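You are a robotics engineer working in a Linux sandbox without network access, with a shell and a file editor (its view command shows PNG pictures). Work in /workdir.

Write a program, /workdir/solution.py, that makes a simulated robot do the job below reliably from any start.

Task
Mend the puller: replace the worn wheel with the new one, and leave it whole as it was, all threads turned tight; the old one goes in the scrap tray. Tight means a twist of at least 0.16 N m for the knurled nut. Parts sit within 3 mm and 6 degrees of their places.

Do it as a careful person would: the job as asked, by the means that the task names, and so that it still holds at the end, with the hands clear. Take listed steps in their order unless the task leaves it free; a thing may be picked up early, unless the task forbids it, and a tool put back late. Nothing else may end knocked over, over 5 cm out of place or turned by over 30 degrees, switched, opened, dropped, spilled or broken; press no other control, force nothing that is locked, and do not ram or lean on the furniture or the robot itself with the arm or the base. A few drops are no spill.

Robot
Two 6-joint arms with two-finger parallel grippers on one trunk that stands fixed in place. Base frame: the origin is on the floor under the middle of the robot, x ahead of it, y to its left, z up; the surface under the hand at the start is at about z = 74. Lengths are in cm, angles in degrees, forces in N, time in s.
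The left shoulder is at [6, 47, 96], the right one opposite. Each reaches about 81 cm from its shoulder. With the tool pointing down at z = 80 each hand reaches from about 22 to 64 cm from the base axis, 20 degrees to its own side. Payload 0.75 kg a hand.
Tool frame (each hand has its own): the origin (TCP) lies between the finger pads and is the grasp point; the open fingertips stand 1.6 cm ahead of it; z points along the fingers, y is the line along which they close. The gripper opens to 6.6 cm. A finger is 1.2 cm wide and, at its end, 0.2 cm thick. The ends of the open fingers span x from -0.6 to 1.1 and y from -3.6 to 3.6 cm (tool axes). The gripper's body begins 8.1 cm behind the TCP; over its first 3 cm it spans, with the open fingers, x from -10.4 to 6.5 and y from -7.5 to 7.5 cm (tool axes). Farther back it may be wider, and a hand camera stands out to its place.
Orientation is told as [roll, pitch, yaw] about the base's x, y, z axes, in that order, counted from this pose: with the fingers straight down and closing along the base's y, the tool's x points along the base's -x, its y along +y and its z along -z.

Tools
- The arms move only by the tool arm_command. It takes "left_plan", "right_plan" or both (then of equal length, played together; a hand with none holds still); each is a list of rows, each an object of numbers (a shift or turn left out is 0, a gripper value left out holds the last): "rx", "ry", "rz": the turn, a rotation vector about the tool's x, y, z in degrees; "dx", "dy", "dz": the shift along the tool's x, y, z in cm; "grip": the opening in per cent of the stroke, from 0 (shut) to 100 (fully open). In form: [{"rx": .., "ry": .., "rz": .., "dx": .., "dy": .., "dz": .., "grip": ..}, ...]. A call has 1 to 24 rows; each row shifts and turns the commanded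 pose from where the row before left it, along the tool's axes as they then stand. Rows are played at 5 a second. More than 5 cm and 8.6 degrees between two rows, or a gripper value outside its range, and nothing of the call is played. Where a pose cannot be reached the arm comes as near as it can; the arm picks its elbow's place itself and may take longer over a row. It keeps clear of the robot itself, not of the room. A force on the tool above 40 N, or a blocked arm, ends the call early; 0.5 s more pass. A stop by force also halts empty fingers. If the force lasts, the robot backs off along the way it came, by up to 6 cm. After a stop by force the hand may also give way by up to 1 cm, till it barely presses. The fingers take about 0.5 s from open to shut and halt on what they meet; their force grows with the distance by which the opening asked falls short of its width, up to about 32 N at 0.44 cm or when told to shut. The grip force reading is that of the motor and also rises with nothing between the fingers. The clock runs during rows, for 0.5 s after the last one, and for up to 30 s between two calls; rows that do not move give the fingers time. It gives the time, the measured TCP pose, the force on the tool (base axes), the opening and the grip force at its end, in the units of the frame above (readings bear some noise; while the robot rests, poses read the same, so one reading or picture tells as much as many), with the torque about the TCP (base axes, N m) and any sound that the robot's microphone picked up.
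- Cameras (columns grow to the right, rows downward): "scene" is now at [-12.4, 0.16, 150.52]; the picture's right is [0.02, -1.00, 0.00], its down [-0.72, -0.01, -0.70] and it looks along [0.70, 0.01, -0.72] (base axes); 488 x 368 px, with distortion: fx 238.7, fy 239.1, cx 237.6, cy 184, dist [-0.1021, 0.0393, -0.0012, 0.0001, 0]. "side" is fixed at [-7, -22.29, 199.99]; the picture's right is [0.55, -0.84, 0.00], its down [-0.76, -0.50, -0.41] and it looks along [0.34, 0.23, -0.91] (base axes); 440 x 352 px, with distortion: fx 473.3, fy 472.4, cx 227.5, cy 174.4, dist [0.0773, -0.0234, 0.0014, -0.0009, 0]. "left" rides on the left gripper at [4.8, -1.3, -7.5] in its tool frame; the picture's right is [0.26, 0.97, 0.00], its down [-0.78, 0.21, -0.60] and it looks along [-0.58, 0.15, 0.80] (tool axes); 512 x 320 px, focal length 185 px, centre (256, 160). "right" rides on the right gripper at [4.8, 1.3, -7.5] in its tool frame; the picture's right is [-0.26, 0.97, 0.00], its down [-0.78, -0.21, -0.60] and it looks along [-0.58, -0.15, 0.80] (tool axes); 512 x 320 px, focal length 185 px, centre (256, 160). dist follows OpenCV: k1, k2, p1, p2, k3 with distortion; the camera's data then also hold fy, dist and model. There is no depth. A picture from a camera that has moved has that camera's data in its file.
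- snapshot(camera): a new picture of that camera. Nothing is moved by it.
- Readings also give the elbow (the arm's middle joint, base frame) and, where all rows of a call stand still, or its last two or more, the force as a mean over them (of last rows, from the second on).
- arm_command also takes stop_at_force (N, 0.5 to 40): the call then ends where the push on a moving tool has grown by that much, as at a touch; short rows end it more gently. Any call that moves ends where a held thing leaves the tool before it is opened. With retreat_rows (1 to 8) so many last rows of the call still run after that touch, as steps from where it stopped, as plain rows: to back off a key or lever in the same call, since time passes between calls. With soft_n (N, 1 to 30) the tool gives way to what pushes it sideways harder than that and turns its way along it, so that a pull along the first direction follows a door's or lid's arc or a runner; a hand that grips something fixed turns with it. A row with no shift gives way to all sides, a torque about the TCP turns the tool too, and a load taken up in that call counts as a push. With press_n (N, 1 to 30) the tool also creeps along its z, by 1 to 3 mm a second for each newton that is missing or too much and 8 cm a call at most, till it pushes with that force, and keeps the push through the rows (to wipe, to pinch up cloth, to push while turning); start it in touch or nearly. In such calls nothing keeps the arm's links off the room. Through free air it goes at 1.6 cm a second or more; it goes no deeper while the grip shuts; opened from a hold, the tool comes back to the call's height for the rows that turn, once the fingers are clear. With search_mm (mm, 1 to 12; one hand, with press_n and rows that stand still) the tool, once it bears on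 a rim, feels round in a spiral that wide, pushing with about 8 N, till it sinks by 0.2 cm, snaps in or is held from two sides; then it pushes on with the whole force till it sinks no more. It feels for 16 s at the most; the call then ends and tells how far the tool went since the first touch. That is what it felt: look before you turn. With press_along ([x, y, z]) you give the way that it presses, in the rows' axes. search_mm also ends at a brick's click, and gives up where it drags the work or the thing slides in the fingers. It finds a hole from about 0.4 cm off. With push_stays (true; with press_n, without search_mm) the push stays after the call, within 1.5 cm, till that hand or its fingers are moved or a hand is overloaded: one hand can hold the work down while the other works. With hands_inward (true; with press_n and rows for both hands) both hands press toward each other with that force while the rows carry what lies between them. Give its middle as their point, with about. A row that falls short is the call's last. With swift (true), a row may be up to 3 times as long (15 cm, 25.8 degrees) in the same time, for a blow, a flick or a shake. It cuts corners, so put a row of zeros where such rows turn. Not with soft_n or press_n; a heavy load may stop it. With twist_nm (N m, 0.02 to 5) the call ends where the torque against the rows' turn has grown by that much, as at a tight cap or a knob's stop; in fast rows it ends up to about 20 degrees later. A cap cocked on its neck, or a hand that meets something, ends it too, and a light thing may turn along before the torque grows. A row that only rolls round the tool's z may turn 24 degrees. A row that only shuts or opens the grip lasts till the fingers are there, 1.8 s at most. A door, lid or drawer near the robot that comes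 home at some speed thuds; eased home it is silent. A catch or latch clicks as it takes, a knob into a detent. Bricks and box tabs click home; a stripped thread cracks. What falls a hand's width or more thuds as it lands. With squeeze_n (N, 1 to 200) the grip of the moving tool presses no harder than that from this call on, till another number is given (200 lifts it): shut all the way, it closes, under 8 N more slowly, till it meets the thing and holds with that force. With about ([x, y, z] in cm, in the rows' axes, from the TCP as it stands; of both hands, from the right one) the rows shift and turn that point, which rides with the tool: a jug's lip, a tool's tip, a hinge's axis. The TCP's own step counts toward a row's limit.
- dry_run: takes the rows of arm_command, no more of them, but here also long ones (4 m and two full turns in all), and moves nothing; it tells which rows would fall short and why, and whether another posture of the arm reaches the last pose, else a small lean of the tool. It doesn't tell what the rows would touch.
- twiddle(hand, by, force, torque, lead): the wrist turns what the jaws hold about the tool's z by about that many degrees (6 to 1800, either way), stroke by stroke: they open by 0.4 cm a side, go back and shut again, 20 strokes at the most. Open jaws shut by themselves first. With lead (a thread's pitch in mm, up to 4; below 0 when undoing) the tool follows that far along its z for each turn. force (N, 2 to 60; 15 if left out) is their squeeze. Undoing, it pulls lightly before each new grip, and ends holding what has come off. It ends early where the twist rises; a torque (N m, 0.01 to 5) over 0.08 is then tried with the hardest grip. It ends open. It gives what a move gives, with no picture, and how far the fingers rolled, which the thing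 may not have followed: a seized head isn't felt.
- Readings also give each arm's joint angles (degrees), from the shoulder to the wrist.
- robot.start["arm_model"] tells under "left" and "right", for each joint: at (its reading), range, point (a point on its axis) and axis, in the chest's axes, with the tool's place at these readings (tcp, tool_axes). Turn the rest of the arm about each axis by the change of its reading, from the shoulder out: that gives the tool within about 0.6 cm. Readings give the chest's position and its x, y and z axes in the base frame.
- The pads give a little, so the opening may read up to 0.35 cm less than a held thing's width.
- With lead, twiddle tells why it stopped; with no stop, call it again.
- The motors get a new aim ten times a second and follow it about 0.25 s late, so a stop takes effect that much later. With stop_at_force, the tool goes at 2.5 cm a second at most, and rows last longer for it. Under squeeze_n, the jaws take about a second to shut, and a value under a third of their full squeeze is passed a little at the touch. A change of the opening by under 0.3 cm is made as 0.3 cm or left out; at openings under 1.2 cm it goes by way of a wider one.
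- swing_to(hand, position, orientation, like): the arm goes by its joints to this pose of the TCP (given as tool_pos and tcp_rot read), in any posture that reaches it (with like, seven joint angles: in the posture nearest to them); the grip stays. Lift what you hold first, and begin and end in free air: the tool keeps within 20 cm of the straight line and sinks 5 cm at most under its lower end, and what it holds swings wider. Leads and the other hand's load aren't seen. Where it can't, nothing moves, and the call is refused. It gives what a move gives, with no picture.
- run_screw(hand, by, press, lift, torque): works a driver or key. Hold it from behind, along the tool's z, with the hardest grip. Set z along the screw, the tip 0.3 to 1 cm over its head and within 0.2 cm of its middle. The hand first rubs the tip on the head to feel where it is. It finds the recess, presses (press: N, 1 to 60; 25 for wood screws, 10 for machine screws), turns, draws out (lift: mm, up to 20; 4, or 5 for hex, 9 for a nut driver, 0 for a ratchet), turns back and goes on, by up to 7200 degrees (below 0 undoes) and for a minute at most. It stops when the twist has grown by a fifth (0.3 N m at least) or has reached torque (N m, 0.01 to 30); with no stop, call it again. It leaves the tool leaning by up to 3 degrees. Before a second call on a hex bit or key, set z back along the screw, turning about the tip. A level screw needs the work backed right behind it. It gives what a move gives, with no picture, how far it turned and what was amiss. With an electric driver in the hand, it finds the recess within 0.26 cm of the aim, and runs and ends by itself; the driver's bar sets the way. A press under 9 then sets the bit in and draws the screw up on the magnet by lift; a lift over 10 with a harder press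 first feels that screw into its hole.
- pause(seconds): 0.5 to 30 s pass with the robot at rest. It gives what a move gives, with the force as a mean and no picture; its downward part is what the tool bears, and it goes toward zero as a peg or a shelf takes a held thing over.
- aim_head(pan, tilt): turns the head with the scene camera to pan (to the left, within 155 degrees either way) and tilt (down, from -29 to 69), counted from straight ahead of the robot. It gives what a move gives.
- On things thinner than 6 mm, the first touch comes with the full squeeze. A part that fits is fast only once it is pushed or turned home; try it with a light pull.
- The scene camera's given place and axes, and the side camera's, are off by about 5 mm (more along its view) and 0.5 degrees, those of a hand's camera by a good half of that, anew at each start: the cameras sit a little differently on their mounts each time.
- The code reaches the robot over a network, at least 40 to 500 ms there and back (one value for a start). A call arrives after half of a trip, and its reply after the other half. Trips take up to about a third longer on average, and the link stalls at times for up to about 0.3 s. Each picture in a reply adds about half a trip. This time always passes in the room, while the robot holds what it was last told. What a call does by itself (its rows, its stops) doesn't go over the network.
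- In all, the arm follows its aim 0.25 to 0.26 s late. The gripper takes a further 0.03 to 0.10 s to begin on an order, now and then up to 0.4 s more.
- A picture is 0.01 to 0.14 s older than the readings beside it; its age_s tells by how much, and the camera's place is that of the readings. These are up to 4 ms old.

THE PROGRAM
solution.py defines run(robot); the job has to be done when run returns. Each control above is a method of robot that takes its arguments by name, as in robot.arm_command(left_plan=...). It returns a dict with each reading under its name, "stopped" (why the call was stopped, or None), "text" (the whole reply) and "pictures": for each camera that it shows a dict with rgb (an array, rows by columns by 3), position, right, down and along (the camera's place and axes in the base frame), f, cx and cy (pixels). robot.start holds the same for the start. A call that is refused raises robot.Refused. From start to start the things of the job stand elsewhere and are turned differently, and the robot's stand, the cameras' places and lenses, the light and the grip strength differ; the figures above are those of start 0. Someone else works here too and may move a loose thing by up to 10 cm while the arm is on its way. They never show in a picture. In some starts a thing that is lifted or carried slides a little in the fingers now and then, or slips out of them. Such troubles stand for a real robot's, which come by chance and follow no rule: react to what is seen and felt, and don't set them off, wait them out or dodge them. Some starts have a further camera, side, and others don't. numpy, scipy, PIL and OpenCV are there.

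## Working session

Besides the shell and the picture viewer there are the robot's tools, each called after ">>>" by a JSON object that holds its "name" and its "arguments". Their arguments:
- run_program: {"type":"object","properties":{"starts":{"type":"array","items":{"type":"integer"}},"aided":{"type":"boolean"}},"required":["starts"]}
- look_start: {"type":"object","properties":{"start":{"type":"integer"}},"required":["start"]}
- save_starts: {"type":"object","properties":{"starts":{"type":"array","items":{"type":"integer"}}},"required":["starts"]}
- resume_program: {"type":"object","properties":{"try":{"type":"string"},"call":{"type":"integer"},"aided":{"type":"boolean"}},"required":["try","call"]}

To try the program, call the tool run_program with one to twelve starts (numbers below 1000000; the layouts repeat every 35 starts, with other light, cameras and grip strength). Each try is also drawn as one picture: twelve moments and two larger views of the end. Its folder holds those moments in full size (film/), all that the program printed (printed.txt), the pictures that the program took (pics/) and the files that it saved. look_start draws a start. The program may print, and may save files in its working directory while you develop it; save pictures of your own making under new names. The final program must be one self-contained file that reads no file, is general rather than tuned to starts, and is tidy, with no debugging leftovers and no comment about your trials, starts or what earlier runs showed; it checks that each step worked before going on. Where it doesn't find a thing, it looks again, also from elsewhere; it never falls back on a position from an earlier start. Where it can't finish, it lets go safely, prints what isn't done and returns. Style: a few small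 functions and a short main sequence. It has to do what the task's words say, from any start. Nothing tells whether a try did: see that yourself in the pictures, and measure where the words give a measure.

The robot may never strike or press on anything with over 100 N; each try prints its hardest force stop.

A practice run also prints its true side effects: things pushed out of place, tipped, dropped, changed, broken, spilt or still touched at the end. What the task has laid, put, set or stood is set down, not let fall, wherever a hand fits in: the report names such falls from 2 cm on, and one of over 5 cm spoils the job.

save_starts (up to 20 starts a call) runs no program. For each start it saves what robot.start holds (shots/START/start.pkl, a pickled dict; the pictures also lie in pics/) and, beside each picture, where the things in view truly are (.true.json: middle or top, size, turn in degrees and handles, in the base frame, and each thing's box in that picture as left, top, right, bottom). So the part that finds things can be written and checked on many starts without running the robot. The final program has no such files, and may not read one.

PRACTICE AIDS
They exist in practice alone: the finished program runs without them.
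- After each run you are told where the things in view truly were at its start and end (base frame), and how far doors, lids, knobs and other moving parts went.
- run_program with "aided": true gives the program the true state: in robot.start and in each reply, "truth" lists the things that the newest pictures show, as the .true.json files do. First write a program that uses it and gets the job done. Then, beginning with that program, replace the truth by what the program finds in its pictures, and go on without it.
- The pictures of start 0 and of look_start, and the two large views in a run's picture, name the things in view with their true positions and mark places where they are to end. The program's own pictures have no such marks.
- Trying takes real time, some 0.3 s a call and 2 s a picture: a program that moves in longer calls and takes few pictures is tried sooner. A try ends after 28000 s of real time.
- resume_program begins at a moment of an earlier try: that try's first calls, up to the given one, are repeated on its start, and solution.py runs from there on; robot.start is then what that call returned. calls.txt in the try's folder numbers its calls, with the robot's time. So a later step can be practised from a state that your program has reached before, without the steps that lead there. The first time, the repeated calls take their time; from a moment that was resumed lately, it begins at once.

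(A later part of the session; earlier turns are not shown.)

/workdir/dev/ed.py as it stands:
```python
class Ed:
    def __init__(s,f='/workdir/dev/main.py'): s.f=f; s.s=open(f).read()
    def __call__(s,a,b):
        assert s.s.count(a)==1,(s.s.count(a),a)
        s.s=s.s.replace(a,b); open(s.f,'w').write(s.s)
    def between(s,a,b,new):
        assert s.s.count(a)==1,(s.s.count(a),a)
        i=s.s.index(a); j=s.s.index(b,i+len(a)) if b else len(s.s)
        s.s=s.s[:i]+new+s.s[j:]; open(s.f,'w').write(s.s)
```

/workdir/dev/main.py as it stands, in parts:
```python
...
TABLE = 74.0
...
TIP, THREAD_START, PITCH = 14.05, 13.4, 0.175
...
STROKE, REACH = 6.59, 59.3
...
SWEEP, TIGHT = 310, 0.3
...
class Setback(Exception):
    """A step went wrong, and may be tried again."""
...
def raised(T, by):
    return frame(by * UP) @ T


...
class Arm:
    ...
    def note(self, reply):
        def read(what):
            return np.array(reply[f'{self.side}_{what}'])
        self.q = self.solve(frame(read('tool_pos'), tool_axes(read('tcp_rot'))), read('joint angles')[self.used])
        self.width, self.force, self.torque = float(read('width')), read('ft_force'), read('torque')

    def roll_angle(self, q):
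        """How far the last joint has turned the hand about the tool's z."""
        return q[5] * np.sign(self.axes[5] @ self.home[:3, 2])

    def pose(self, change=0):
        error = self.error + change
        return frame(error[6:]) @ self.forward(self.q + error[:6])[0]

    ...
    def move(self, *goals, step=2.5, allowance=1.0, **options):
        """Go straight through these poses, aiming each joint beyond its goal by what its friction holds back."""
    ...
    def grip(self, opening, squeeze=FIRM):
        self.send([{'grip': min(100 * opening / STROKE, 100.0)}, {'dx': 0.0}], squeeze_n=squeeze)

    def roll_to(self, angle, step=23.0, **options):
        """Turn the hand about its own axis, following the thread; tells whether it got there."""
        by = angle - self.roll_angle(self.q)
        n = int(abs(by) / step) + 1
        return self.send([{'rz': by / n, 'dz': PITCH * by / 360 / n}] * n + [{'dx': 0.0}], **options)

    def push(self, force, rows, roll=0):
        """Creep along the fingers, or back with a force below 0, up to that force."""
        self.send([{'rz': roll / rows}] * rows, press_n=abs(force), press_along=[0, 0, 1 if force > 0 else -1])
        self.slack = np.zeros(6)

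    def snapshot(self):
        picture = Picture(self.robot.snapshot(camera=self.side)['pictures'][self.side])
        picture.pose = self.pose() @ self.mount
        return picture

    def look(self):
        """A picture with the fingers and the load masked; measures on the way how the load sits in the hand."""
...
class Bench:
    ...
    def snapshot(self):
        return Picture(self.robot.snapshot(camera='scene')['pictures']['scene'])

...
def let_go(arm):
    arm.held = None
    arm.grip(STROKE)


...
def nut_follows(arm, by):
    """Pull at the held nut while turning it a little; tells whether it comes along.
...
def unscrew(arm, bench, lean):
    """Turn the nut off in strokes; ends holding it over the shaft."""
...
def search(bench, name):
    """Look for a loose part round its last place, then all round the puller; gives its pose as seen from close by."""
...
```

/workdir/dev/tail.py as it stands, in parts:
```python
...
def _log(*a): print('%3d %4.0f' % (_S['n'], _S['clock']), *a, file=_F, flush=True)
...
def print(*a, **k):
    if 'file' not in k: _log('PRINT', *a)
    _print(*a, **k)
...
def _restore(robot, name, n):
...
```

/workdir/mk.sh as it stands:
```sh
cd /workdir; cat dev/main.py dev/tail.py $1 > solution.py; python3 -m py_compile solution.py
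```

```bash
cd /workdir && cat dev/x1.py; cat > dev/x5.py <<'E'

def _run(robot):
    bench = _restore(robot, '065_start189', 71)
    arm = bench.working
    arm.held = None
    for k in range(13):
        r = robot.arm_command(left_plan=[{'rz': -294 / 13, 'dz': -PITCH * 294 / 360 / 13}])
        arm.note(r)
        p = robot.snapshot(camera='left')
        t = [t for t in p['truth'] if t['name'] == 'knurled nut']
        _log('STEP', k, arm.width, arm.force, arm.torque, arm.pose()[:3, 3] - bench.axis, t and (t[0]['centre'], t[0]['tilt'], t[0]['yaw']), r['stopped'])
        if arm.width < 2: break
E
sh mk.sh dev/x5.py; sed -n 68,74p runs/065_start189/calls.txt | cut -c1-200
```

```text
def _run(robot):
    bench = _restore(robot, '056_start150', 254)
    bench.foreign = np.load('/workdir/dev/foreign150.npy')
    arm = bench.working
    arm.held = None
    arm.note(robot.start)
    first = [1]
    def step(bench, name):
        if first: first.pop(); raise Setback('dropped')
        install(bench, name)
    try:
        persist(step, 'pulley', bench)
    except Stuck as s:
        print('Stuck', s)
    withdraw(bench)
68 147.2 s arm_command
69 148.5 s arm_command
70 149.3 s arm_command
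71 151.0 s arm_command
72 154.0 s arm_command
73 155.5 s arm_command
74 156.7 s arm_command
```

>>> {"name": "resume_program", "arguments": {"try": "065_start189", "call": 71, "aided": true}}

```text
start 189: the program ran to its end; ended at 156 s after 8 calls; force stops 0; side effects: none; picture: runs/066_start189/film.png
truly, at the start (base frame, cm): wheel middle [38.0, 18.4, 75.1], turned 82.0 degrees; spacer sleeve middle [43.5, 5.5, 80.8], turned -90.0 degrees; wheel middle [43.5, 5.5, 83.1], turned -90.0 degrees; toothed pulley middle [43.5, 5.5, 85.2], turned -90.0 degrees; knurled nut middle [43.5, 5.5, 87.3], turned -90.0 degrees; worn wheel middle [43.5, 5.5, 78.5], turned -90.0 degrees; scrap tray top [44.5, -9.7, 74.4], turned -90.0 degrees; binding thread cone middle [33.5, -24.2, 82.4], turned -40.0 degrees; binding thread cone middle [46.0, -24.2, 82.4], turned 10.0 degrees; scrap tray middle [44.5, -9.7, 75.5], turned -90.0 degrees; binding thread cone middle [58.5, -24.2, 82.4], turned -90.0 degrees; square post middle [55.0, -34.7, 86.6], turned -90.0 degrees; square post middle [61.0, -34.7, 86.6], turned -90.0 degrees; puller leaflet middle [71.1, 4.9, 87.3], turned -93.0 degrees
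truly, at the end (base frame, cm): wheel middle [38.0, 18.4, 75.1], turned 82.0 degrees; spacer sleeve middle [43.5, 5.5, 80.8], turned -90.0 degrees; wheel middle [43.5, 5.5, 83.1], turned -90.0 degrees; toothed pulley middle [43.5, 5.5, 85.2], turned -90.0 degrees; knurled nut middle [43.5, 5.5, 88.4], turned 178.0 degrees; worn wheel middle [43.5, 5.5, 78.5], turned -90.0 degrees; scrap tray top [44.5, -9.7, 74.4], turned -90.0 degrees; scrap tray middle [44.5, -9.7, 75.5], turned -90.0 degrees; binding thread cone middle [46.0, -24.2, 82.4], turned 10.0 degrees; binding thread cone middle [33.5, -24.2, 82.4], turned -40.0 degrees; puller leaflet middle [71.1, 4.9, 87.3], turned -93.0 degrees; binding thread cone middle [58.5, -24.2, 82.4], turned -90.0 degrees; square post middle [55.0, -34.7, 86.6], turned -90.0 degrees; thread guide bar middle [32.0, -53.2, 75.8], turned -90.0 degrees; bar rest middle [32.0, -53.2, 74.7], turned -90.0 degrees; square post middle [61.0, -34.7, 86.6], turned -90.0 degrees
```

```bash
cd /workdir && grep "STEP\|!!" runs/066_start189/log.txt | cut -c1-220; ls runs/066_start189/pics | head -20
```

```text
 73  152 STEP 0 3.65 [-4.3  5.9  0.1] [-0.01  0.03 -0.52] [-0.27 -0.05 15.47] ([43.5, 5.5, 88.4], 0, -83.0) None
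 75  153 STEP 1 3.65 [-2.1  1.9  1. ] [ 0.    0.   -0.39] [-0.45 -0.3  15.49] ([43.5, 5.5, 88.4], 0, -83.0) None
 77  154 STEP 2 3.65 [ 3.5 -5.2 -0.8] [ 0.29  0.25 -0.43] [-0.75 -0.84 15.48] ([43.5, 5.5, 88.4], 0, -83.0) None
 78  156    !! ['stopped in row 1 (left hand): the held thing left the tool; the commanded pose is now the measured one']
 79  156 STEP 3 0.0 [ 2.2 -3.7  0.3] [0.18 0.09 0.01] [-2.05 -2.13 15.61] ([43.5, 5.5, 88.4], 0, 178.0) stopped in row 1 (left hand): the held thing left the tool; the commanded pose is now the measured one
096_left.json
096_left.png
098_left.json
098_left.png
100_left.json
100_left.png
103_left.json
103_left.png
```

```bash
cd /workdir && for s in 189 190 182; do echo == $s; grep -v "fit_part\|match" runs/065_start$s/log.txt | awk '$1<=75' | grep "roll -\|push\|grip 0" | cut -c1-140 | tail -9; done
cat > dev/x5.py <<'E'

def _steps(robot, run, n, total=-294, count=13):
    bench = _restore(robot, run, n)
    arm = bench.working
    arm.held = None
    for k in range(count):
        r = robot.arm_command(**{arm.side + '_plan': [{'rz': total / count, 'dz': PITCH * total / 360 / count}]})
        arm.note(r)
        p = robot.snapshot(camera=arm.side)
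        t = [t for t in p['truth'] if t['name'] == 'knurled nut']
        _log('STEP', k, arm.width, arm.force, arm.torque, arm.pose()[:3, 3] - bench.axis, 'j6 %.0f' % arm.q[5], t and (t[0]['centre'], t[0]['tilt'], t[0]['yaw']), r['stopped'])
        if arm.width < 2: break
    return arm, bench
def _run(robot):
    _steps(robot, '065_start189', 63)
E
sh mk.sh dev/x5.py
```

```text
== 189
 56  115    grip 0 3.68 29.9
 57  119    roll -294 [-0.16, -0.39, -0.06] [-1.2, 2.9, -0.1] j6 139.8 z 89.63
 58  122    push -7 rose 0.25 at [ 0.06  0.21 15.54] F [ -3.7   4.6 -15.2]
 63  132    grip 0 3.65 29.9
 64  135    roll -294 [-0.06, -0.34, -0.04] [-0.2, 0.5, -0.4] j6 139.4 z 89.77
 65  139    push -7 rose 0.49 at [ 0.05  0.11 15.92] F [ 0.9  0.1 -6.7]
 66  142    push 4 rose 0.03 at [ 0.12  0.02 15.95] F [ 5.1 -5.3  7. ]
 71  151    grip 0 3.65 30.0
 72  154    roll -294 [0.06, -0.03, 0.01] [-1.0, -0.1, -0.2] j6 44.5 z 89.95
== 190
 49   96    grip 0 3.67 32.5
 50  100    roll -294 [0.18, -0.02, -0.03] [7.3, -8.4, -0.9] j6 139.9 z 89.44
 51  104    push -7 rose 0.09 at [ 0.07  0.01 15.25] F [  8.5  -8.7 -11.6]
 56  112    grip 0 3.67 33.0
 57  116    roll -293 [0.26, 0.08, -0.05] [7.8, -7.2, 0.0] j6 139.6 z 89.55
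 58  120    push -7 rose 0.11 at [ 0.1   0.02 15.38] F [ 4.8 -5.  -7.7]
 64  129    grip 0 3.67 33.2
 65  132    roll -293 [0.23, 0.06, -0.02] [8.4, -9.1, 4.2] j6 139.9 z 90.28
 66  136    push -7 rose 4.02 at [-0.12 -0.01 20.02] F [-2.9  4.9 -4.6]
== 182
 45   85    push -7 rose 0.02 at [ 0.13  0.04 14.8 ] F [ 3.  -4.9 -5.7]
 50   94    grip 0 3.64 32.6
 51   97    roll -297 [0.11, 0.12, -0.05] [4.2, -4.8, -3.2] j6 139.6 z 89.4
 52  101    push -7 rose 0.12 at [ 0.11  0.1  15.38] F [-3.8  7.  -9. ]
 57  108    grip 0 3.64 33.3
 58  112    roll -297 [-0.08, -0.26, -0.07] [6.8, -7.8, -2.4] j6 139.4 z 89.57
 59  116    push -7 rose 0.13 at [ 0.11  0.14 15.56] F [ -1.3   2.4 -12.3]
 64  124    grip 0 3.64 32.2
 65  127    roll -297 [0.0, -0.13, -0.01] [3.2, -3.7, 0.3] j6 139.8 z 89.77
```

>>> {"name": "resume_program", "arguments": {"try": "065_start189", "call": 63, "aided": true}}

```text
start 189: the program ran to its end; ended at 146 s after 26 calls; force stops 0; side effects: puller nut is still touched; picture: runs/067_start189/film.png
truly, at the start (base frame, cm): wheel middle [38.0, 18.4, 75.1], turned 82.0 degrees; spacer sleeve middle [43.5, 5.5, 80.8], turned -90.0 degrees; wheel middle [43.5, 5.5, 83.1], turned -90.0 degrees; toothed pulley middle [43.5, 5.5, 85.2], turned -90.0 degrees; knurled nut middle [43.5, 5.5, 87.3], turned -90.0 degrees; worn wheel middle [43.5, 5.5, 78.5], turned -90.0 degrees; scrap tray top [44.5, -9.7, 74.4], turned -90.0 degrees; binding thread cone middle [33.5, -24.2, 82.4], turned -40.0 degrees; binding thread cone middle [46.0, -24.2, 82.4], turned 10.0 degrees; scrap tray middle [44.5, -9.7, 75.5], turned -90.0 degrees; binding thread cone middle [58.5, -24.2, 82.4], turned -90.0 degrees; square post middle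 [55.0, -34.7, 86.6], turned -90.0 degrees; square post middle [61.0, -34.7, 86.6], turned -90.0 degrees; puller leaflet middle [71.1, 4.9, 87.3], turned -93.0 degrees
truly, at the end (base frame, cm): wheel middle [38.0, 18.4, 75.1], turned 82.0 degrees; spacer sleeve middle [43.5, 5.5, 80.8], turned -90.0 degrees; wheel middle [43.5, 5.5, 83.1], turned -90.0 degrees; toothed pulley middle [43.5, 5.5, 85.2], turned -90.0 degrees; knurled nut middle [43.5, 5.5, 88.4], turned -100.0 degrees; worn wheel middle [43.5, 5.5, 78.5], turned -90.0 degrees; scrap tray top [44.5, -9.7, 74.4], turned -90.0 degrees; scrap tray middle [44.5, -9.7, 75.5], turned -90.0 degrees; puller leaflet middle [71.1, 4.9, 87.3], turned -93.0 degrees; binding thread cone middle [33.5, -24.2, 82.4], turned -40.0 degrees; binding thread cone middle [46.0, -24.2, 82.4], turned 10.0 degrees; binding thread cone middle [58.5, -24.2, 82.4], turned -90.0 degrees; square post middle [55.0, -34.7, 86.6], turned -90.0 degrees; thread guide bar middle [32.0, -53.2, 75.8], turned -90.0 degrees; bar rest middle [32.0, -53.2, 74.7], turned -90.0 degrees; square post middle [61.0, -34.7, 86.6], turned -90.0 degrees
```

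```bash
cd /workdir && grep "STEP\|!!" runs/067_start189/log.txt | cut -c1-180
```

```text
 65  133 STEP 0 3.65 [ 7.4 -7.4  0.1] [ 0.51  0.14 -0.03] [-0.06 -0.06 15.32] j6 -132 ([43.5, 5.5, 88.3], 0, -11.0) None
 67  134 STEP 1 3.65 [ 8.6 -9.2  1. ] [ 0.56  0.25 -0.03] [-0.05 -0.15 15.35] j6 -109 ([43.5, 5.5, 88.3], 0, 12.0) None
 69  135 STEP 2 3.65 [ 3.1 -3.8 -0.3] [ 0.4   0.21 -0.09] [-0.02 -0.2  15.35] j6 -87 ([43.5, 5.5, 88.3], 0, 34.0) None
 71  136 STEP 3 3.65 [ 6.2 -5.5 -1. ] [ 0.32  0.4  -0.04] [ 0.02 -0.29 15.38] j6 -64 ([43.5, 5.5, 88.3], 0, 57.0) None
 73  137 STEP 4 3.65 [ 4.4 -4.8 -0.6] [ 0.12 -0.07 -0.01] [ 0.13 -0.27 15.36] j6 -42 ([43.5, 5.5, 88.3], 0, 79.0) None
 75  138 STEP 5 3.65 [ 9.  -9.9  0.5] [-0.09 -0.18 -0.01] [ 0.21 -0.25 15.4 ] j6 -19 ([43.5, 5.5, 88.3], 0, 102.0) None
 77  139 STEP 6 3.65 [ 12.4 -13.9   1.8] [ 0.23  0.   -0.03] [ 0.3  -0.2  15.42] j6 4 ([43.5, 5.5, 88.3], 0, 125.0) None
 79  140 STEP 7 3.65 [ 8.3 -9.  -0.7] [ 0.31 -0.15 -0.02] [ 0.32 -0.14 15.47] j6 26 ([43.5, 5.5, 88.3], 0, 147.0) None
 81  141 STEP 8 3.65 [ 4.4 -3.4 -0.1] [ 0.23 -0.16 -0.03] [ 0.34 -0.06 15.48] j6 49 ([43.5, 5.5, 88.4], 0, 170.0) None
 83  142 STEP 9 3.65 [ 5.1 -3.9  1. ] [ 0.22 -0.07  0.  ] [ 0.32  0.02 15.47] j6 72 ([43.5, 5.5, 88.4], 0, -167.0) None
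 85  143 STEP 10 3.65 [ 9.1 -8.3 -0.5] [ 0.4   0.1  -0.02] [ 0.28  0.07 15.48] j6 94 ([43.5, 5.5, 88.4], 0, -145.0) None
 87  144 STEP 11 3.65 [ 1.  -1.2  1.7] [-0.08 -0.22 -0.07] [ 0.23  0.11 15.5 ] j6 117 ([43.5, 5.5, 88.4], 0, -122.0) None
 89  145 STEP 12 3.65 [ 3.4 -2.1  0.2] [-0.06 -0.26 -0.07] [ 0.18  0.11 15.5 ] j6 139 ([43.5, 5.5, 88.4], 0, -100.0) None
```

```bash
cd /workdir && cat > dev/x5.py <<'E'

def _see(robot, arm, bench, tag):
    p = robot.snapshot(camera=arm.side)
    t = [t for t in p['truth'] if t['name'] == 'knurled nut']
    _log('STEP', tag, arm.width, arm.force, arm.torque, arm.pose()[:3, 3] - bench.axis, 'j6 %.0f' % arm.q[5], t and (t[0]['centre'], t[0]['tilt'], t[0]['yaw']))
def _run(robot):
    bench = _restore(robot, '065_start189', 71)
    arm = bench.working
    arm.held = None
    _see(robot, arm, bench, 'start')
    ok = arm.roll_to(15 - SWEEP / 2, twist_nm=0.2)
    _see(robot, arm, bench, 'roll %s' % ok)
    arm.push(-7, 16, 0)
    _see(robot, arm, bench, 'pull')
    if arm.pose()[2, 3] - TABLE < 16.5:
        arm.push(-7, 16, -15)
        _see(robot, arm, bench, 'pull roll')
    if arm.pose()[2, 3] - TABLE < 16.5:
        arm.push(-7, 16, 25)
        _see(robot, arm, bench, 'pull roll back')
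        arm.push(-7, 16, -35)
        _see(robot, arm, bench, 'pull roll')
E
sh mk.sh dev/x5.py
```

```text
(no output)
```

>>> {"name": "resume_program", "arguments": {"try": "065_start189", "call": 71, "aided": true}}

```text
start 189: the program ran to its end; ended at 168 s after 11 calls; force stops 0; side effects: puller nut is still touched; picture: runs/068_start189/film.png
truly, at the start (base frame, cm): wheel middle [38.0, 18.4, 75.1], turned 82.0 degrees; spacer sleeve middle [43.5, 5.5, 80.8], turned -90.0 degrees; wheel middle [43.5, 5.5, 83.1], turned -90.0 degrees; toothed pulley middle [43.5, 5.5, 85.2], turned -90.0 degrees; knurled nut middle [43.5, 5.5, 87.3], turned -90.0 degrees; worn wheel middle [43.5, 5.5, 78.5], turned -90.0 degrees; scrap tray top [44.5, -9.7, 74.4], turned -90.0 degrees; binding thread cone middle [33.5, -24.2, 82.4], turned -40.0 degrees; binding thread cone middle [46.0, -24.2, 82.4], turned 10.0 degrees; scrap tray middle [44.5, -9.7, 75.5], turned -90.0 degrees; binding thread cone middle [58.5, -24.2, 82.4], turned -90.0 degrees; square post middle [55.0, -34.7, 86.6], turned -90.0 degrees; square post middle [61.0, -34.7, 86.6], turned -90.0 degrees; puller leaflet middle [71.1, 4.9, 87.3], turned -93.0 degrees
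truly, at the end (base frame, cm): wheel middle [38.0, 18.4, 75.1], turned 82.0 degrees; spacer sleeve middle [43.5, 5.5, 80.8], turned -90.0 degrees; wheel middle [43.5, 5.5, 83.1], turned -90.0 degrees; toothed pulley middle [43.5, 5.5, 85.2], turned -90.0 degrees; knurled nut middle [43.6, 5.7, 98.9], turned -77.0 degrees; worn wheel middle [43.5, 5.5, 78.5], turned -90.0 degrees; scrap tray top [44.5, -9.7, 74.4], turned -90.0 degrees; scrap tray middle [44.5, -9.7, 75.5], turned -90.0 degrees; binding thread cone middle [33.5, -24.2, 82.4], turned -40.0 degrees; puller leaflet middle [71.1, 4.9, 87.3], turned -93.0 degrees; binding thread cone middle [46.0, -24.2, 82.4], turned 10.0 degrees; square post middle [55.0, -34.7, 86.6], turned -90.0 degrees; binding thread cone middle [58.5, -24.2, 82.4], turned -90.0 degrees; thread guide bar middle [32.0, -53.2, 75.8], turned -90.0 degrees; bar rest middle [32.0, -53.2, 74.7], turned -90.0 degrees; square post middle [61.0, -34.7, 86.6], turned -90.0 degrees
```

```bash
cd /workdir && grep "STEP\|!!" runs/068_start189/log.txt | cut -c1-180
```

```text
 72    0 STEP start 3.65 [-4.8  5.9  0.2] [-0.18 -0.1  -0.01] [-0.17  0.05 15.47] j6 -154 ([43.5, 5.5, 88.4], 0, -86.0)
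 73  152    !! ['stopped in row 3 (left hand): the torque grew by the amount asked; the commanded pose is now the measured one']
 74  152 STEP roll False 3.68 [ 1.5 -1.6  4.5] [-0.11 -0.15  0.07] [-0.24  0.02 15.47] j6 -144 ([43.5, 5.5, 88.4], 0, -98.0)
 76  156 STEP pull 3.68 [-0.6  1.  -8.3] [-0.02  0.17  0.01] [-0.28  0.04 15.49] j6 -144 ([43.5, 5.5, 88.4], 0, -98.0)
 78  160 STEP pull roll 3.68 [ 0.5  0.  -6. ] [-0.24 -0.15 -0.03] [-0.34 -0.05 15.77] j6 -129 ([43.4, 5.5, 88.7], 0, -83.0)
 80  164 STEP pull roll back 3.68 [-5.2  6.4 -4.1] [-0.07 -0.13  0.  ] [-0.19 -0.04 20.84] j6 -154 ([43.5, 5.4, 93.8], 0, -107.0)
 81  168    !! ['left hand out of reach, approached as far as the arm can: row 15 (row 15: the arm is stretched; short by 0.0 cm and 2.0 degrees)']
 82  168 STEP pull roll 3.68 [-1.9  1.7 -0.3] [-0.18 -0.12 -0.01] [-0.14 -0.08 25.98] j6 -123 ([43.6, 5.7, 98.9], 0, -77.0)
```

```bash
cd /workdir && cat > dev/t96.py <<'E'
import re,glob,numpy as np,collections
out=[];first=[]
for f in sorted(glob.glob('/workdir/runs/*/log.txt')):
    run=f.split('/')[-2]
    if int(run[:3])<42 or int(run[:3]) in (57,58,59,60,62,63,66,67,68): continue
    s=open(f).read()
    m=re.search(r'== unscrew(.*?)(== lay_down|PRINT)',s,re.S)
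    if not m: continue
    R=[(float(a.split(',')[2]),float(z)) for a,z in re.findall(r'roll -[23]\d\d \[(.*?)\] \[.*?\] j6 \S+ z (\S+)',m[1])]
    P=[float(x) for x in re.findall(r'push -7 rose (\S+)',m[1])]
    if len(R)>2: out.append((run[:3]+'_'+run[9:],len(R),[r[0] for r in R],R[-1][1]-R[-2][1],P[-1] if P else None))
print(collections.Counter(o[1] for o in out))
T=np.array([t for o in out for t in o[2][:-1]]); print(np.percentile(T,[0,1,10,50,90,100]))
T=np.array([o[2][-1] for o in out]); print(np.percentile(T,[0,1,10,50,90,100]))
for o in out:
    if min(o[2])<-0.12 or o[1]!=7: print(o[0],o[1],o[2][-2:],'%.2f'%o[3],o[4])
E
python3 dev/t96.py
```

```text
Counter({7: 79, 8: 16, 5: 1})
[-0.12  -0.1   -0.08  -0.05  -0.029  0.   ]
[-0.09   -0.0805 -0.06   -0.02    0.015   0.06  ]
045_73 8 [-0.05, -0.04] 0.35 5.41
045_74 8 [-0.07, -0.01] 0.30 3.38
045_78 8 [-0.09, -0.03] 0.09 4.99
045_80 8 [-0.07, -0.01] 0.10 2.09
046_67 5 [-0.01, -0.04] 0.56 0.12
052_123 8 [0.0, -0.02] 0.05 2.55
054_129 8 [-0.07, 0.02] 0.03 5.39
056_150 8 [-0.03, 0.0] 0.11 2.05
061_154 8 [-0.02, 0.0] -0.02 3.3
061_155 8 [-0.07, 0.0] 0.14 2.64
061_157 8 [-0.06, -0.03] 0.16 5.07
061_160 8 [-0.07, -0.01] -0.02 2.78
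065_183 8 [-0.07, 0.01] -0.24 4.95
065_185 8 [-0.07, 0.02] 0.22 2.2
065_186 8 [-0.06, -0.06] 0.01 4.19
065_188 8 [-0.07, -0.03] -0.14 4.8
065_189 8 [-0.04, 0.01] 0.18 0.49
```

```bash
cd /workdir && for s in 183 185 186 188 181 184; do echo $s $(grep -v "fit_part\|match" runs/065_start$s/log.txt | awk '/== lay_down/{exit} /grip 0/{a=$1} END{print a}'); done
cat > dev/x5.py <<'E'

def _steps(robot, run, n, total=-294, count=13):
    bench = _restore(robot, run, n)
    arm = bench.working
    arm.held = None
    for k in range(count):
        r = robot.arm_command(**{arm.side + '_plan': [{'rz': total / count, 'dz': PITCH * total / 360 / count}]})
        arm.note(r)
        p = robot.snapshot(camera=arm.side)
        t = [t for t in p['truth'] if t['name'] == 'knurled nut']
        _log('STEP', k, arm.width, arm.force[2], arm.torque[2], arm.pose()[:3, 3] - bench.axis, 'j6 %.0f' % arm.q[5], t and (t[0]['centre'][2], t[0]['tilt'], t[0]['yaw']), r['stopped'])
        if arm.width < 2: break
    return arm, bench
def _run(robot):
    run, n = open('/workdir/dev/which.txt').read().split()
    _steps(robot, run, int(n))
E
sh mk.sh dev/x5.py
```

```text
183 74
185 70
186 70
188 70
181 65
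184 65
```

```bash
cd /workdir && sed -i "s|    run, n = open.*|    run, n = '065_start185', 70|" dev/x5.py && sh mk.sh dev/x5.py
```

```text
(no output)
```

>>> {"name": "resume_program", "arguments": {"try": "065_start185", "call": 70, "aided": true}}

```text
start 185: the program ran to its end; ended at 153 s after 26 calls; force stops 0; side effects: puller nut is still touched; picture: runs/069_start185/film.png
truly, at the start (base frame, cm): wheel middle [28.1, 17.2, 75.1], turned -82.0 degrees; wheel middle [33.9, 27.6, 83.1], turned -45.0 degrees; toothed pulley middle [33.9, 27.6, 85.2], turned -45.0 degrees; knurled nut middle [33.9, 27.6, 87.3], turned -45.0 degrees; worn wheel middle [33.9, 27.6, 78.5], turned -45.0 degrees; scrap tray top [45.4, 17.5, 74.4], turned -45.0 degrees; puller leaflet middle [54.3, 46.2, 87.3], turned -40.0 degrees; door lever middle [28.5, 79.6, 102.1], turned to -0.0 degrees (shut 0.0, open 40.0)
truly, at the end (base frame, cm): wheel middle [28.1, 17.2, 75.1], turned -82.0 degrees; spacer sleeve middle [33.9, 27.6, 80.8], turned -45.0 degrees; wheel middle [33.9, 27.6, 83.1], turned -45.0 degrees; toothed pulley middle [33.9, 27.6, 85.2], turned -45.0 degrees; knurled nut middle [33.9, 27.6, 88.4], turned -144.0 degrees; worn wheel middle [33.9, 27.6, 78.5], turned -45.0 degrees; scrap tray top [45.4, 17.5, 74.4], turned -45.0 degrees; scrap tray middle [45.4, 17.5, 75.5], turned -45.0 degrees; puller leaflet middle [54.3, 46.2, 87.3], turned -40.0 degrees; binding thread cone middle [56.7, 8.3, 82.4], turned 55.0 degrees; binding thread cone middle [47.9, -0.5, 82.4], turned 5.0 degrees; binding thread cone middle [65.5, 17.2, 82.4], turned -45.0 degrees; square post middle [70.5, 7.3, 86.6], turned -45.0 degrees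; square post middle [74.7, 11.5, 86.6], turned -45.0 degrees
truly, parts that move: door lever turns from 0 (shut) to 40 (open) degrees: -0 at the start, -0 to -0 on the way, -0 at the end
```

```bash
cd /workdir && grep "STEP\|!!" runs/069_start185/log.txt | cut -c1-180;  sed -i "s|    run, n = .*|    run, n = '065_start188', 70|" dev/x5.py && sh mk.sh dev/x5.py
```

```text
 72  140 STEP 0 3.65 1.0 -0.07 [ 0.09 -0.05 15.75] j6 -129 (88.4, 0, -56.0) None
 74  141 STEP 1 3.65 2.6 -0.01 [ 0.11 -0.05 15.76] j6 -106 (88.4, 0, -33.0) None
 76  142 STEP 2 3.65 2.1 0.0 [ 0.13 -0.05 15.77] j6 -83 (88.4, 1, -10.0) None
 78  143 STEP 3 3.65 2.3 -0.05 [ 0.15 -0.05 15.78] j6 -61 (88.4, 1, 13.0) None
 80  144 STEP 4 3.65 1.5 0.0 [ 0.15 -0.05 15.77] j6 -38 (88.4, 1, 36.0) None
 82  145 STEP 5 3.65 0.7 0.0 [ 0.15 -0.03 15.78] j6 -16 (88.4, 2, 58.0) None
 84  146 STEP 6 3.65 0.9 -0.02 [ 0.14 -0.07 15.78] j6 7 (88.4, 2, 81.0) None
 86  147 STEP 7 3.65 3.6 -0.05 [ 0.18 -0.02 15.79] j6 30 (88.4, 2, 103.0) None
 88  148 STEP 8 3.65 1.6 -0.04 [ 0.18 -0.01 15.8 ] j6 52 (88.5, 2, 126.0) None
 90  150 STEP 9 3.65 1.3 -0.04 [ 0.16 -0.02 15.8 ] j6 75 (88.5, 2, 148.0) None
 92  151 STEP 10 3.65 0.2 -0.04 [ 0.14 -0.02 15.8 ] j6 98 (88.5, 2, 171.0) None
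 94  152 STEP 11 3.65 1.4 0.04 [ 0.12 -0.03 15.79] j6 120 (88.4, 2, -166.0) None
 96  153 STEP 12 3.65 -1.3 -0.01 [ 0.1  -0.04 15.79] j6 143 (88.4, 2, -144.0) None
```

>>> {"name": "resume_program", "arguments": {"try": "065_start188", "call": 70, "aided": true}}

```text
start 188: the program ran to its end; ended at 148 s after 26 calls; force stops 0; side effects: puller nut is still touched; picture: runs/070_start188/film.png
truly, at the start (base frame, cm): wheel middle [45.3, 13.3, 75.1], turned -21.0 degrees; wheel middle [38.5, 0.5, 83.1], turned -90.0 degrees; toothed pulley middle [38.5, 0.5, 85.2], turned -90.0 degrees; knurled nut middle [38.5, 0.5, 87.3], turned -90.0 degrees; worn wheel middle [38.5, 0.5, 78.5], turned -90.0 degrees; scrap tray top [39.5, -14.7, 74.4], turned -90.0 degrees; binding thread cone middle [28.5, -29.2, 82.4], turned -40.0 degrees; binding thread cone middle [41.0, -29.2, 82.4], turned 10.0 degrees; scrap tray middle [39.5, -14.7, 75.5], turned -90.0 degrees; binding thread cone middle [53.5, -29.2, 82.4], turned -90.0 degrees; square post middle [50.0, -39.7, 86.6], turned -90.0 degrees; square post middle [56.0, -39.7, 86.6], turned -90.0 degrees
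truly, at the end (base frame, cm): wheel middle [45.3, 13.3, 75.1], turned -21.0 degrees; spacer sleeve middle [38.5, 0.5, 80.8], turned -90.0 degrees; wheel middle [38.5, 0.5, 83.1], turned -90.0 degrees; toothed pulley middle [38.5, 0.5, 85.2], turned -90.0 degrees; knurled nut middle [38.4, 0.5, 88.7], turned -168.0 degrees; worn wheel middle [38.5, 0.5, 78.5], turned -90.0 degrees; scrap tray top [39.5, -14.7, 74.4], turned -90.0 degrees; scrap tray middle [39.5, -14.7, 75.5], turned -90.0 degrees; binding thread cone middle [28.5, -29.2, 82.4], turned -40.0 degrees; puller leaflet middle [66.6, -1.1, 87.3], turned -94.0 degrees; binding thread cone middle [41.0, -29.2, 82.4], turned 10.0 degrees; square post middle [50.0, -39.7, 86.6], turned -90.0 degrees; binding thread cone middle [53.5, -29.2, 82.4], turned -90.0 degrees; square post middle [56.0, -39.7, 86.6], turned -90.0 degrees; thread guide bar middle [27.0, -58.2, 75.8], turned -90.0 degrees; bar rest middle [27.0, -58.2, 74.7], turned -90.0 degrees
```

```bash
cd /workdir && grep "STEP\|!!" runs/070_start188/log.txt | cut -c1-180
```

```text
 72  138 STEP 0 3.65 -1.8 -0.04 [-0.08 -0.03 15.74] j6 -130 (88.6, 0, -79.0) None
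 74  139 STEP 1 3.65 -0.2 0.0 [-0.06 -0.12 15.68] j6 -107 (88.6, 0, -57.0) None
 76  139 STEP 2 3.65 -1.6 -0.05 [-0.09 -0.16 15.74] j6 -85 (88.6, 1, -34.0) None
 78  140 STEP 3 3.65 -4.1 -0.04 [-0.01 -0.25 15.79] j6 -62 (88.6, 1, -12.0) None
 80  141 STEP 4 3.65 -2.7 -0.03 [ 0.09 -0.23 15.65] j6 -39 (88.5, 2, 11.0) None
 82  142 STEP 5 3.65 -3.0 0.0 [ 0.16 -0.17 15.96] j6 -17 (88.8, 2, 34.0) None
 84  143 STEP 6 3.65 1.7 0.01 [ 0.18 -0.16 15.78] j6 6 (88.6, 3, 56.0) None
 86  144 STEP 7 3.65 -2.3 -0.03 [ 0.22 -0.12 15.77] j6 28 (88.6, 3, 79.0) None
 88  145 STEP 8 3.65 -2.8 -0.04 [ 0.26 -0.05 15.78] j6 51 (88.7, 2, 102.0) None
 90  145 STEP 9 3.65 -0.1 0.01 [ 0.24  0.03 15.83] j6 74 (88.7, 2, 124.0) None
 92  146 STEP 10 3.65 -0.2 0.03 [ 0.21  0.06 15.79] j6 96 (88.7, 2, 147.0) None
 94  147 STEP 11 3.65 -2.6 -0.02 [ 0.14  0.09 15.89] j6 119 (88.8, 1, 170.0) None
 96  148 STEP 12 3.65 -1.6 -0.08 [ 0.09  0.08 15.85] j6 142 (88.7, 1, -168.0) None
```

```bash
cd /workdir && cat > dev/x5.py <<'E'

def _see(robot, arm, bench, tag):
    p = robot.snapshot(camera=arm.side)
    t = [t for t in p['truth'] if t['name'] == 'knurled nut']
    _log('STEP', tag, arm.width, arm.force, arm.torque[2], arm.pose()[:3, 3] - bench.axis, 'j6 %.0f' % arm.q[5], t and (t[0]['centre'], t[0]['tilt'], t[0]['yaw']))
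def _run(robot):
    bench = _restore(robot, '065_start182', 65)
    arm = bench.working
    arm.held = None
    _see(robot, arm, bench, 'start')
    for k in range(6):
        arm.push(-7, 4, -15 / 4)
        _see(robot, arm, bench, 'pull')
        if arm.width < 2: break
E
sh mk.sh dev/x5.py
```

```text
(no output)
```

>>> {"name": "resume_program", "arguments": {"try": "065_start182", "call": 65, "aided": true}}

```text
start 182: the program ran to its end; ended at 132 s after 7 calls; force stops 0; side effects: none; picture: runs/071_start182/film.png
truly, at the start (base frame, cm): wheel middle [37.9, 14.4, 75.1], turned -30.0 degrees; wheel middle [38.5, 0.5, 83.1], turned -90.0 degrees; toothed pulley middle [38.5, 0.5, 85.2], turned -90.0 degrees; knurled nut middle [38.5, 0.5, 87.3], turned -90.0 degrees; worn wheel middle [38.5, 0.5, 78.5], turned -90.0 degrees; scrap tray top [39.5, -14.7, 74.4], turned -90.0 degrees; binding thread cone middle [28.5, -29.2, 82.4], turned -40.0 degrees; binding thread cone middle [41.0, -29.2, 82.4], turned 10.0 degrees; scrap tray middle [39.5, -14.7, 75.5], turned -90.0 degrees; binding thread cone middle [53.5, -29.2, 82.4], turned -90.0 degrees; square post middle [50.0, -39.7, 86.6], turned -90.0 degrees
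truly, at the end (base frame, cm): wheel middle [37.9, 14.4, 75.1], turned -30.0 degrees; spacer sleeve middle [38.5, 0.5, 80.8], turned -90.0 degrees; wheel middle [38.5, 0.5, 83.1], turned -90.0 degrees; toothed pulley middle [38.5, 0.5, 85.2], turned -90.0 degrees; knurled nut middle [38.5, 0.5, 88.4], turned -52.0 degrees; worn wheel middle [38.5, 0.5, 78.5], turned -90.0 degrees; scrap tray top [39.5, -14.7, 74.4], turned -90.0 degrees; scrap tray middle [39.5, -14.7, 75.5], turned -90.0 degrees; binding thread cone middle [28.5, -29.2, 82.4], turned -40.0 degrees; puller leaflet middle [65.6, -0.3, 87.3], turned -85.0 degrees; binding thread cone middle [41.0, -29.2, 82.4], turned 10.0 degrees; square post middle [50.0, -39.7, 86.6], turned -90.0 degrees; binding thread cone middle [53.5, -29.2, 82.4], turned -90.0 degrees; square post middle [56.0, -39.7, 86.6], turned -90.0 degrees; thread guide bar middle [27.0, -58.2, 75.8], turned -90.0 degrees; bar rest middle [27.0, -58.2, 74.7], turned -90.0 degrees
```

```bash
cd /workdir && grep "STEP\|!!" runs/071_start182/log.txt | cut -c1-180; grep -v "fit_part\|match" runs/025_start32/log.txt | grep -B7 -A1 "Setback" | cut -c1-160 | head -30
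```

```text
 66    0 STEP start 3.64 [ 3.2 -3.7  0.3] -0.01 [ 0.15 -0.   15.63] j6 140 ([38.5, 0.5, 88.4], 1, -61.0)
 68  129 STEP pull 3.64 [ 1.5 -0.8 -2. ] -0.01 [-0.    0.09 16.56] j6 143 ([38.3, 0.6, 89.3], 1, -57.0)
 70  130 STEP pull 3.64 [-5.1  8.7 -3.5] -0.04 [-0.1   0.05 17.95] j6 147 ([38.2, 0.6, 90.7], 1, -53.0)
 71  132    !! ['stopped in row 4 (left hand): the held thing left the tool; the commanded pose is now the measured one']
 72  132 STEP pull 0.0 [ 5.  -6.1  1.8] 0.02 [-0.09 -0.05 19.11] j6 151 ([38.5, 0.5, 88.4], 0, -52.0)
 17   26    grip 100 6.6 0.1
 18   28    roll 156 [-0.09, -0.07, -0.01] [-3.4, 5.4, 0.1] j6 -154.8 z 88.85
 19   29    l move [-0.08  0.09 14.68] miss [-0.15  0.22 -0.57] 1.0 F [ 8.3 -9.6 -0.3] w 6.60
 20   31    l move [-0.08  0.09 14.68] miss [ 0.07 -0.27  0.28] 0.5 F [  9.  -11.1   0.1] w 6.60
 21   32    grip 0 3.67 33.3
 22   36    !! ['stopped in row 13 (left hand): the held thing left the tool; the commanded pose is now the measured one']
 22   36    roll -309 [-0.02, 0.14, -0.06] [-14.4, 18.4, 5.8] j6 82.9 z 90.14
 22   36 PRINT Setback: the nut slipped out of the fingers.
 22   36 == recover  nut
--
 89  165    !! ['heard: thud']
 89  165    grip 100 6.6 0.0
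 90  168    roll 310 [-0.16, -0.06, 0.01] [-4.6, 7.6, -0.8] j6 -154.4 z 90.26
 91  170    l move [-0.08  0.09 15.58] miss [-0.22 -0.18 -0.36] 0.9 F [-7.4  7.9 -0.7] w 6.60
 92  171    l move [-0.08  0.09 15.58] miss [-0.03  0.18 -0.82] 0.7 F [ 10.1 -11.9  -0.2] w 6.60
 93  172    l move [-0.08  0.09 15.58] miss [0.1  0.09 0.19] 0.1 F [-0.1 -0.2 -3.8] w 6.60
 94  173    grip 0 0.0 25.1
 94  173 PRINT Setback: the fingers did not close on the nut.
 94  173 == recover  nut
```

```bash
cd /workdir/dev && python3 - <<'E'
from ed import Ed
e=Ed()
e('''    """Turn the nut off in strokes; ends holding it over the shaft."""
''','''    """Turn the nut off in strokes; ends holding it over the shaft.

    At the thread's end the nut may catch, and then comes off only if it is pulled while it is turned.
    """
''')
e('''        arm.roll_to(15 - SWEEP / 2)
        bench.nut_height = min(bench.nut_height + PITCH * SWEEP / 360, THREAD_START)
        if nut_follows(arm, -15):
''','''        arm.roll_to(15 - SWEEP / 2, twist_nm=0.2 if bench.nut_height > THREAD_START - 0.4 else 2)
        bench.nut_height = min(bench.nut_height + PITCH * SWEEP / 360, THREAD_START)
        if nut_follows(arm, max(-SWEEP / 2 - arm.roll_angle(arm.q), -45)):
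''')
e('''def let_go(arm):
    arm.held = None
    arm.grip(STROKE)
''','''def let_go(arm):
    arm.held = None
    arm.grip(STROKE)


def ease_off(arm):
    """Lift the hand a little if it presses down, so that the fingers do not scrape as they open."""
    if arm.force[2] > 10:
        arm.move(raised(arm.pose(), 0.2))
''')
e('''    if arm.force[2] > 10:
        arm.move(raised(arm.pose(), 0.2))
    bench.loose[arm.held]''','''    ease_off(arm)
    bench.loose[arm.held]''')
e('''            raise Setback(f'the {name} does not slide down the shaft')
''','''            raise Setback(f'the {name} does not slide down the shaft')
    ease_off(arm)
''')
E
cd .. && cat > dev/x5.py <<'E'

def _run(robot):
    bench = _restore(robot, '065_start189', 66)
    arm = bench.working
    global reach_stack
    reach_stack = lambda *a: None
    unscrew(arm, bench, arm.lean)
    _log('DONE', arm.width, arm.pose()[:3, 3] - bench.axis)
    arm.look()
E
sh mk.sh dev/x5.py
```

```text
(no output)
```

>>> {"name": "resume_program", "arguments": {"try": "065_start189", "call": 66, "aided": true}}

```text
start 189: the program ran to its end; ended at 160 s after 10 calls; force stops 0; side effects: puller nut is still touched; picture: runs/072_start189/film.png
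truly, at the start (base frame, cm): wheel middle [38.0, 18.4, 75.1], turned 82.0 degrees; spacer sleeve middle [43.5, 5.5, 80.8], turned -90.0 degrees; wheel middle [43.5, 5.5, 83.1], turned -90.0 degrees; toothed pulley middle [43.5, 5.5, 85.2], turned -90.0 degrees; knurled nut middle [43.5, 5.5, 87.3], turned -90.0 degrees; worn wheel middle [43.5, 5.5, 78.5], turned -90.0 degrees; scrap tray top [44.5, -9.7, 74.4], turned -90.0 degrees; binding thread cone middle [33.5, -24.2, 82.4], turned -40.0 degrees; binding thread cone middle [46.0, -24.2, 82.4], turned 10.0 degrees; scrap tray middle [44.5, -9.7, 75.5], turned -90.0 degrees; binding thread cone middle [58.5, -24.2, 82.4], turned -90.0 degrees; square post middle [55.0, -34.7, 86.6], turned -90.0 degrees; square post middle [61.0, -34.7, 86.6], turned -90.0 degrees; puller leaflet middle [71.1, 4.9, 87.3], turned -93.0 degrees
truly, at the end (base frame, cm): wheel middle [38.0, 18.4, 75.1], turned 82.0 degrees; spacer sleeve middle [43.5, 5.5, 80.8], turned -90.0 degrees; wheel middle [43.5, 5.5, 83.1], turned -90.0 degrees; toothed pulley middle [43.5, 5.5, 85.2], turned -90.0 degrees; knurled nut middle [42.9, 5.9, 93.0], turned 43.0 degrees; worn wheel middle [43.5, 5.5, 78.5], turned -90.0 degrees; scrap tray top [44.5, -9.7, 74.4], turned -90.0 degrees; scrap tray middle [44.5, -9.7, 75.5], turned -90.0 degrees; puller leaflet middle [71.1, 4.9, 87.3], turned -93.0 degrees; binding thread cone middle [33.5, -24.2, 82.4], turned -40.0 degrees; binding thread cone middle [46.0, -24.2, 82.4], turned 10.0 degrees; binding thread cone middle [58.5, -24.2, 82.4], turned -90.0 degrees; square post middle [55.0, -34.7, 86.6], turned -90.0 degrees; thread guide bar middle [32.0, -53.2, 75.8], turned -90.0 degrees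; bar rest middle [32.0, -53.2, 74.7], turned -90.0 degrees; square post middle [61.0, -34.7, 86.6], turned -90.0 degrees
```

```bash
cd /workdir && cat runs/072_start189/log.txt | cut -c1-180; python3 - <<'E'
import re,glob,numpy as np
F=[]
for f in sorted(glob.glob('/workdir/runs/06[145]*/log.txt')):
    L=open(f).read().split('\n'); ctx=''
    for a,b in zip(L,L[1:]):
        m=re.search(r'== (\w+)',a)
        if m: ctx=m[1]
        m=re.search(r'miss \[(.*?)\] \S+ F \[(.*?)\]',a)
        if ctx=='put_on' and m and 'grip 100' in b: F.append((float(m[2].split()[2]),float(m[1].split()[2])))
F=np.array(F); print(len(F),np.percentile(F,[10,50,75,90,97,100],axis=0).T, (F[:,0]>10).mean())
E
```

```text
 66    0 == unscrew left  0
 67  144    grip 100 6.61 0.1
 68  147    roll 310 [0.03, 0.0, 0.03] [-1.1, 0.6, 1.5] j6 -154.4 z 90.41
 69  148    l move [ 0.    0.   15.52] miss [-0.   -0.01 -0.1 ] 0.4 F [-1.1  1.   1.4] w 6.61
 71  151    grip 0 3.65 30.0
 72  152    !! ['stopped in row 3 (left hand): the torque grew by the amount asked; the commanded pose is now the measured one']
 72  152    roll -294 [-0.18, -0.06, 0.05] [-0.4, 0.4, 2.1] j6 -144.3 z 89.7
 73  156    push -7 rose 1.83 at [-0.26  0.07 17.19] F [-3.4  3.6 -3.7]
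 74  157    l move [-0.26  0.07 19.5 ] miss [ 0.1  -0.05  0.18] 0.3 F [-0.9  1.4 -4.5] w 3.68
 75  159    roll -100 [0.14, 0.05, -0.03] [5.6, -5.7, -1.0] j6 -0.1 z 94.28
 75  159 DONE 3.68 [-0.15 -0.02 19.94]
 76  159    TRUE wheel [-5.5 12.9  0. ] tilt 0 yaw 82.0; spacer sleeve [0.  0.  5.6] tilt 0 yaw -90.0; wheel [0. 0. 8.] tilt 0 yaw -90.0; toothed pulley [ 0.    0.   10.15] tilt 0 
 76  159    held est [-0.22  0.08 17.9 ] load [0.09 0.   2.04]
 76  159    fit_part nut -> ([42.98  5.86 91.85],0.83)
 76  159    fit_part nut -> ([43.1   5.79 91.63],0.84)
134 [[ 2.100e+00  4.000e+00  5.300e+00  6.500e+00  8.107e+00  1.430e+01]
 [-4.000e-03  9.000e-02  1.400e-01  1.870e-01  3.009e-01  6.300e-01]] 0.007462686567164179
```

```bash
cd /workdir && cp dev/main.py dev/main_v53.py && sh mk.sh && awk 'length>120' dev/main.py | wc -l; cat > dev/sum.py <<'E'
import re,glob,sys
for d in sorted(glob.glob('/workdir/runs/%s_*'%sys.argv[1])):
    s=open(d+'/log.txt').read()
    u=re.search(r'== unscrew(.*?)(== lay_down|PRINT)',s,re.S)
    print(d.split('_start')[-1],'strokes',len(re.findall('push -7',u[1])) if u else None,'twiststops',len(re.findall('torque grew',u[1])) if u else None,[x[:46] for x in re.findall(r'PRINT (.*)',s)[:-1]],re.findall(r'PRINT (.*)',s)[-1][:22],len(re.findall('passed its limit',s)))
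E
```

```text
0
```

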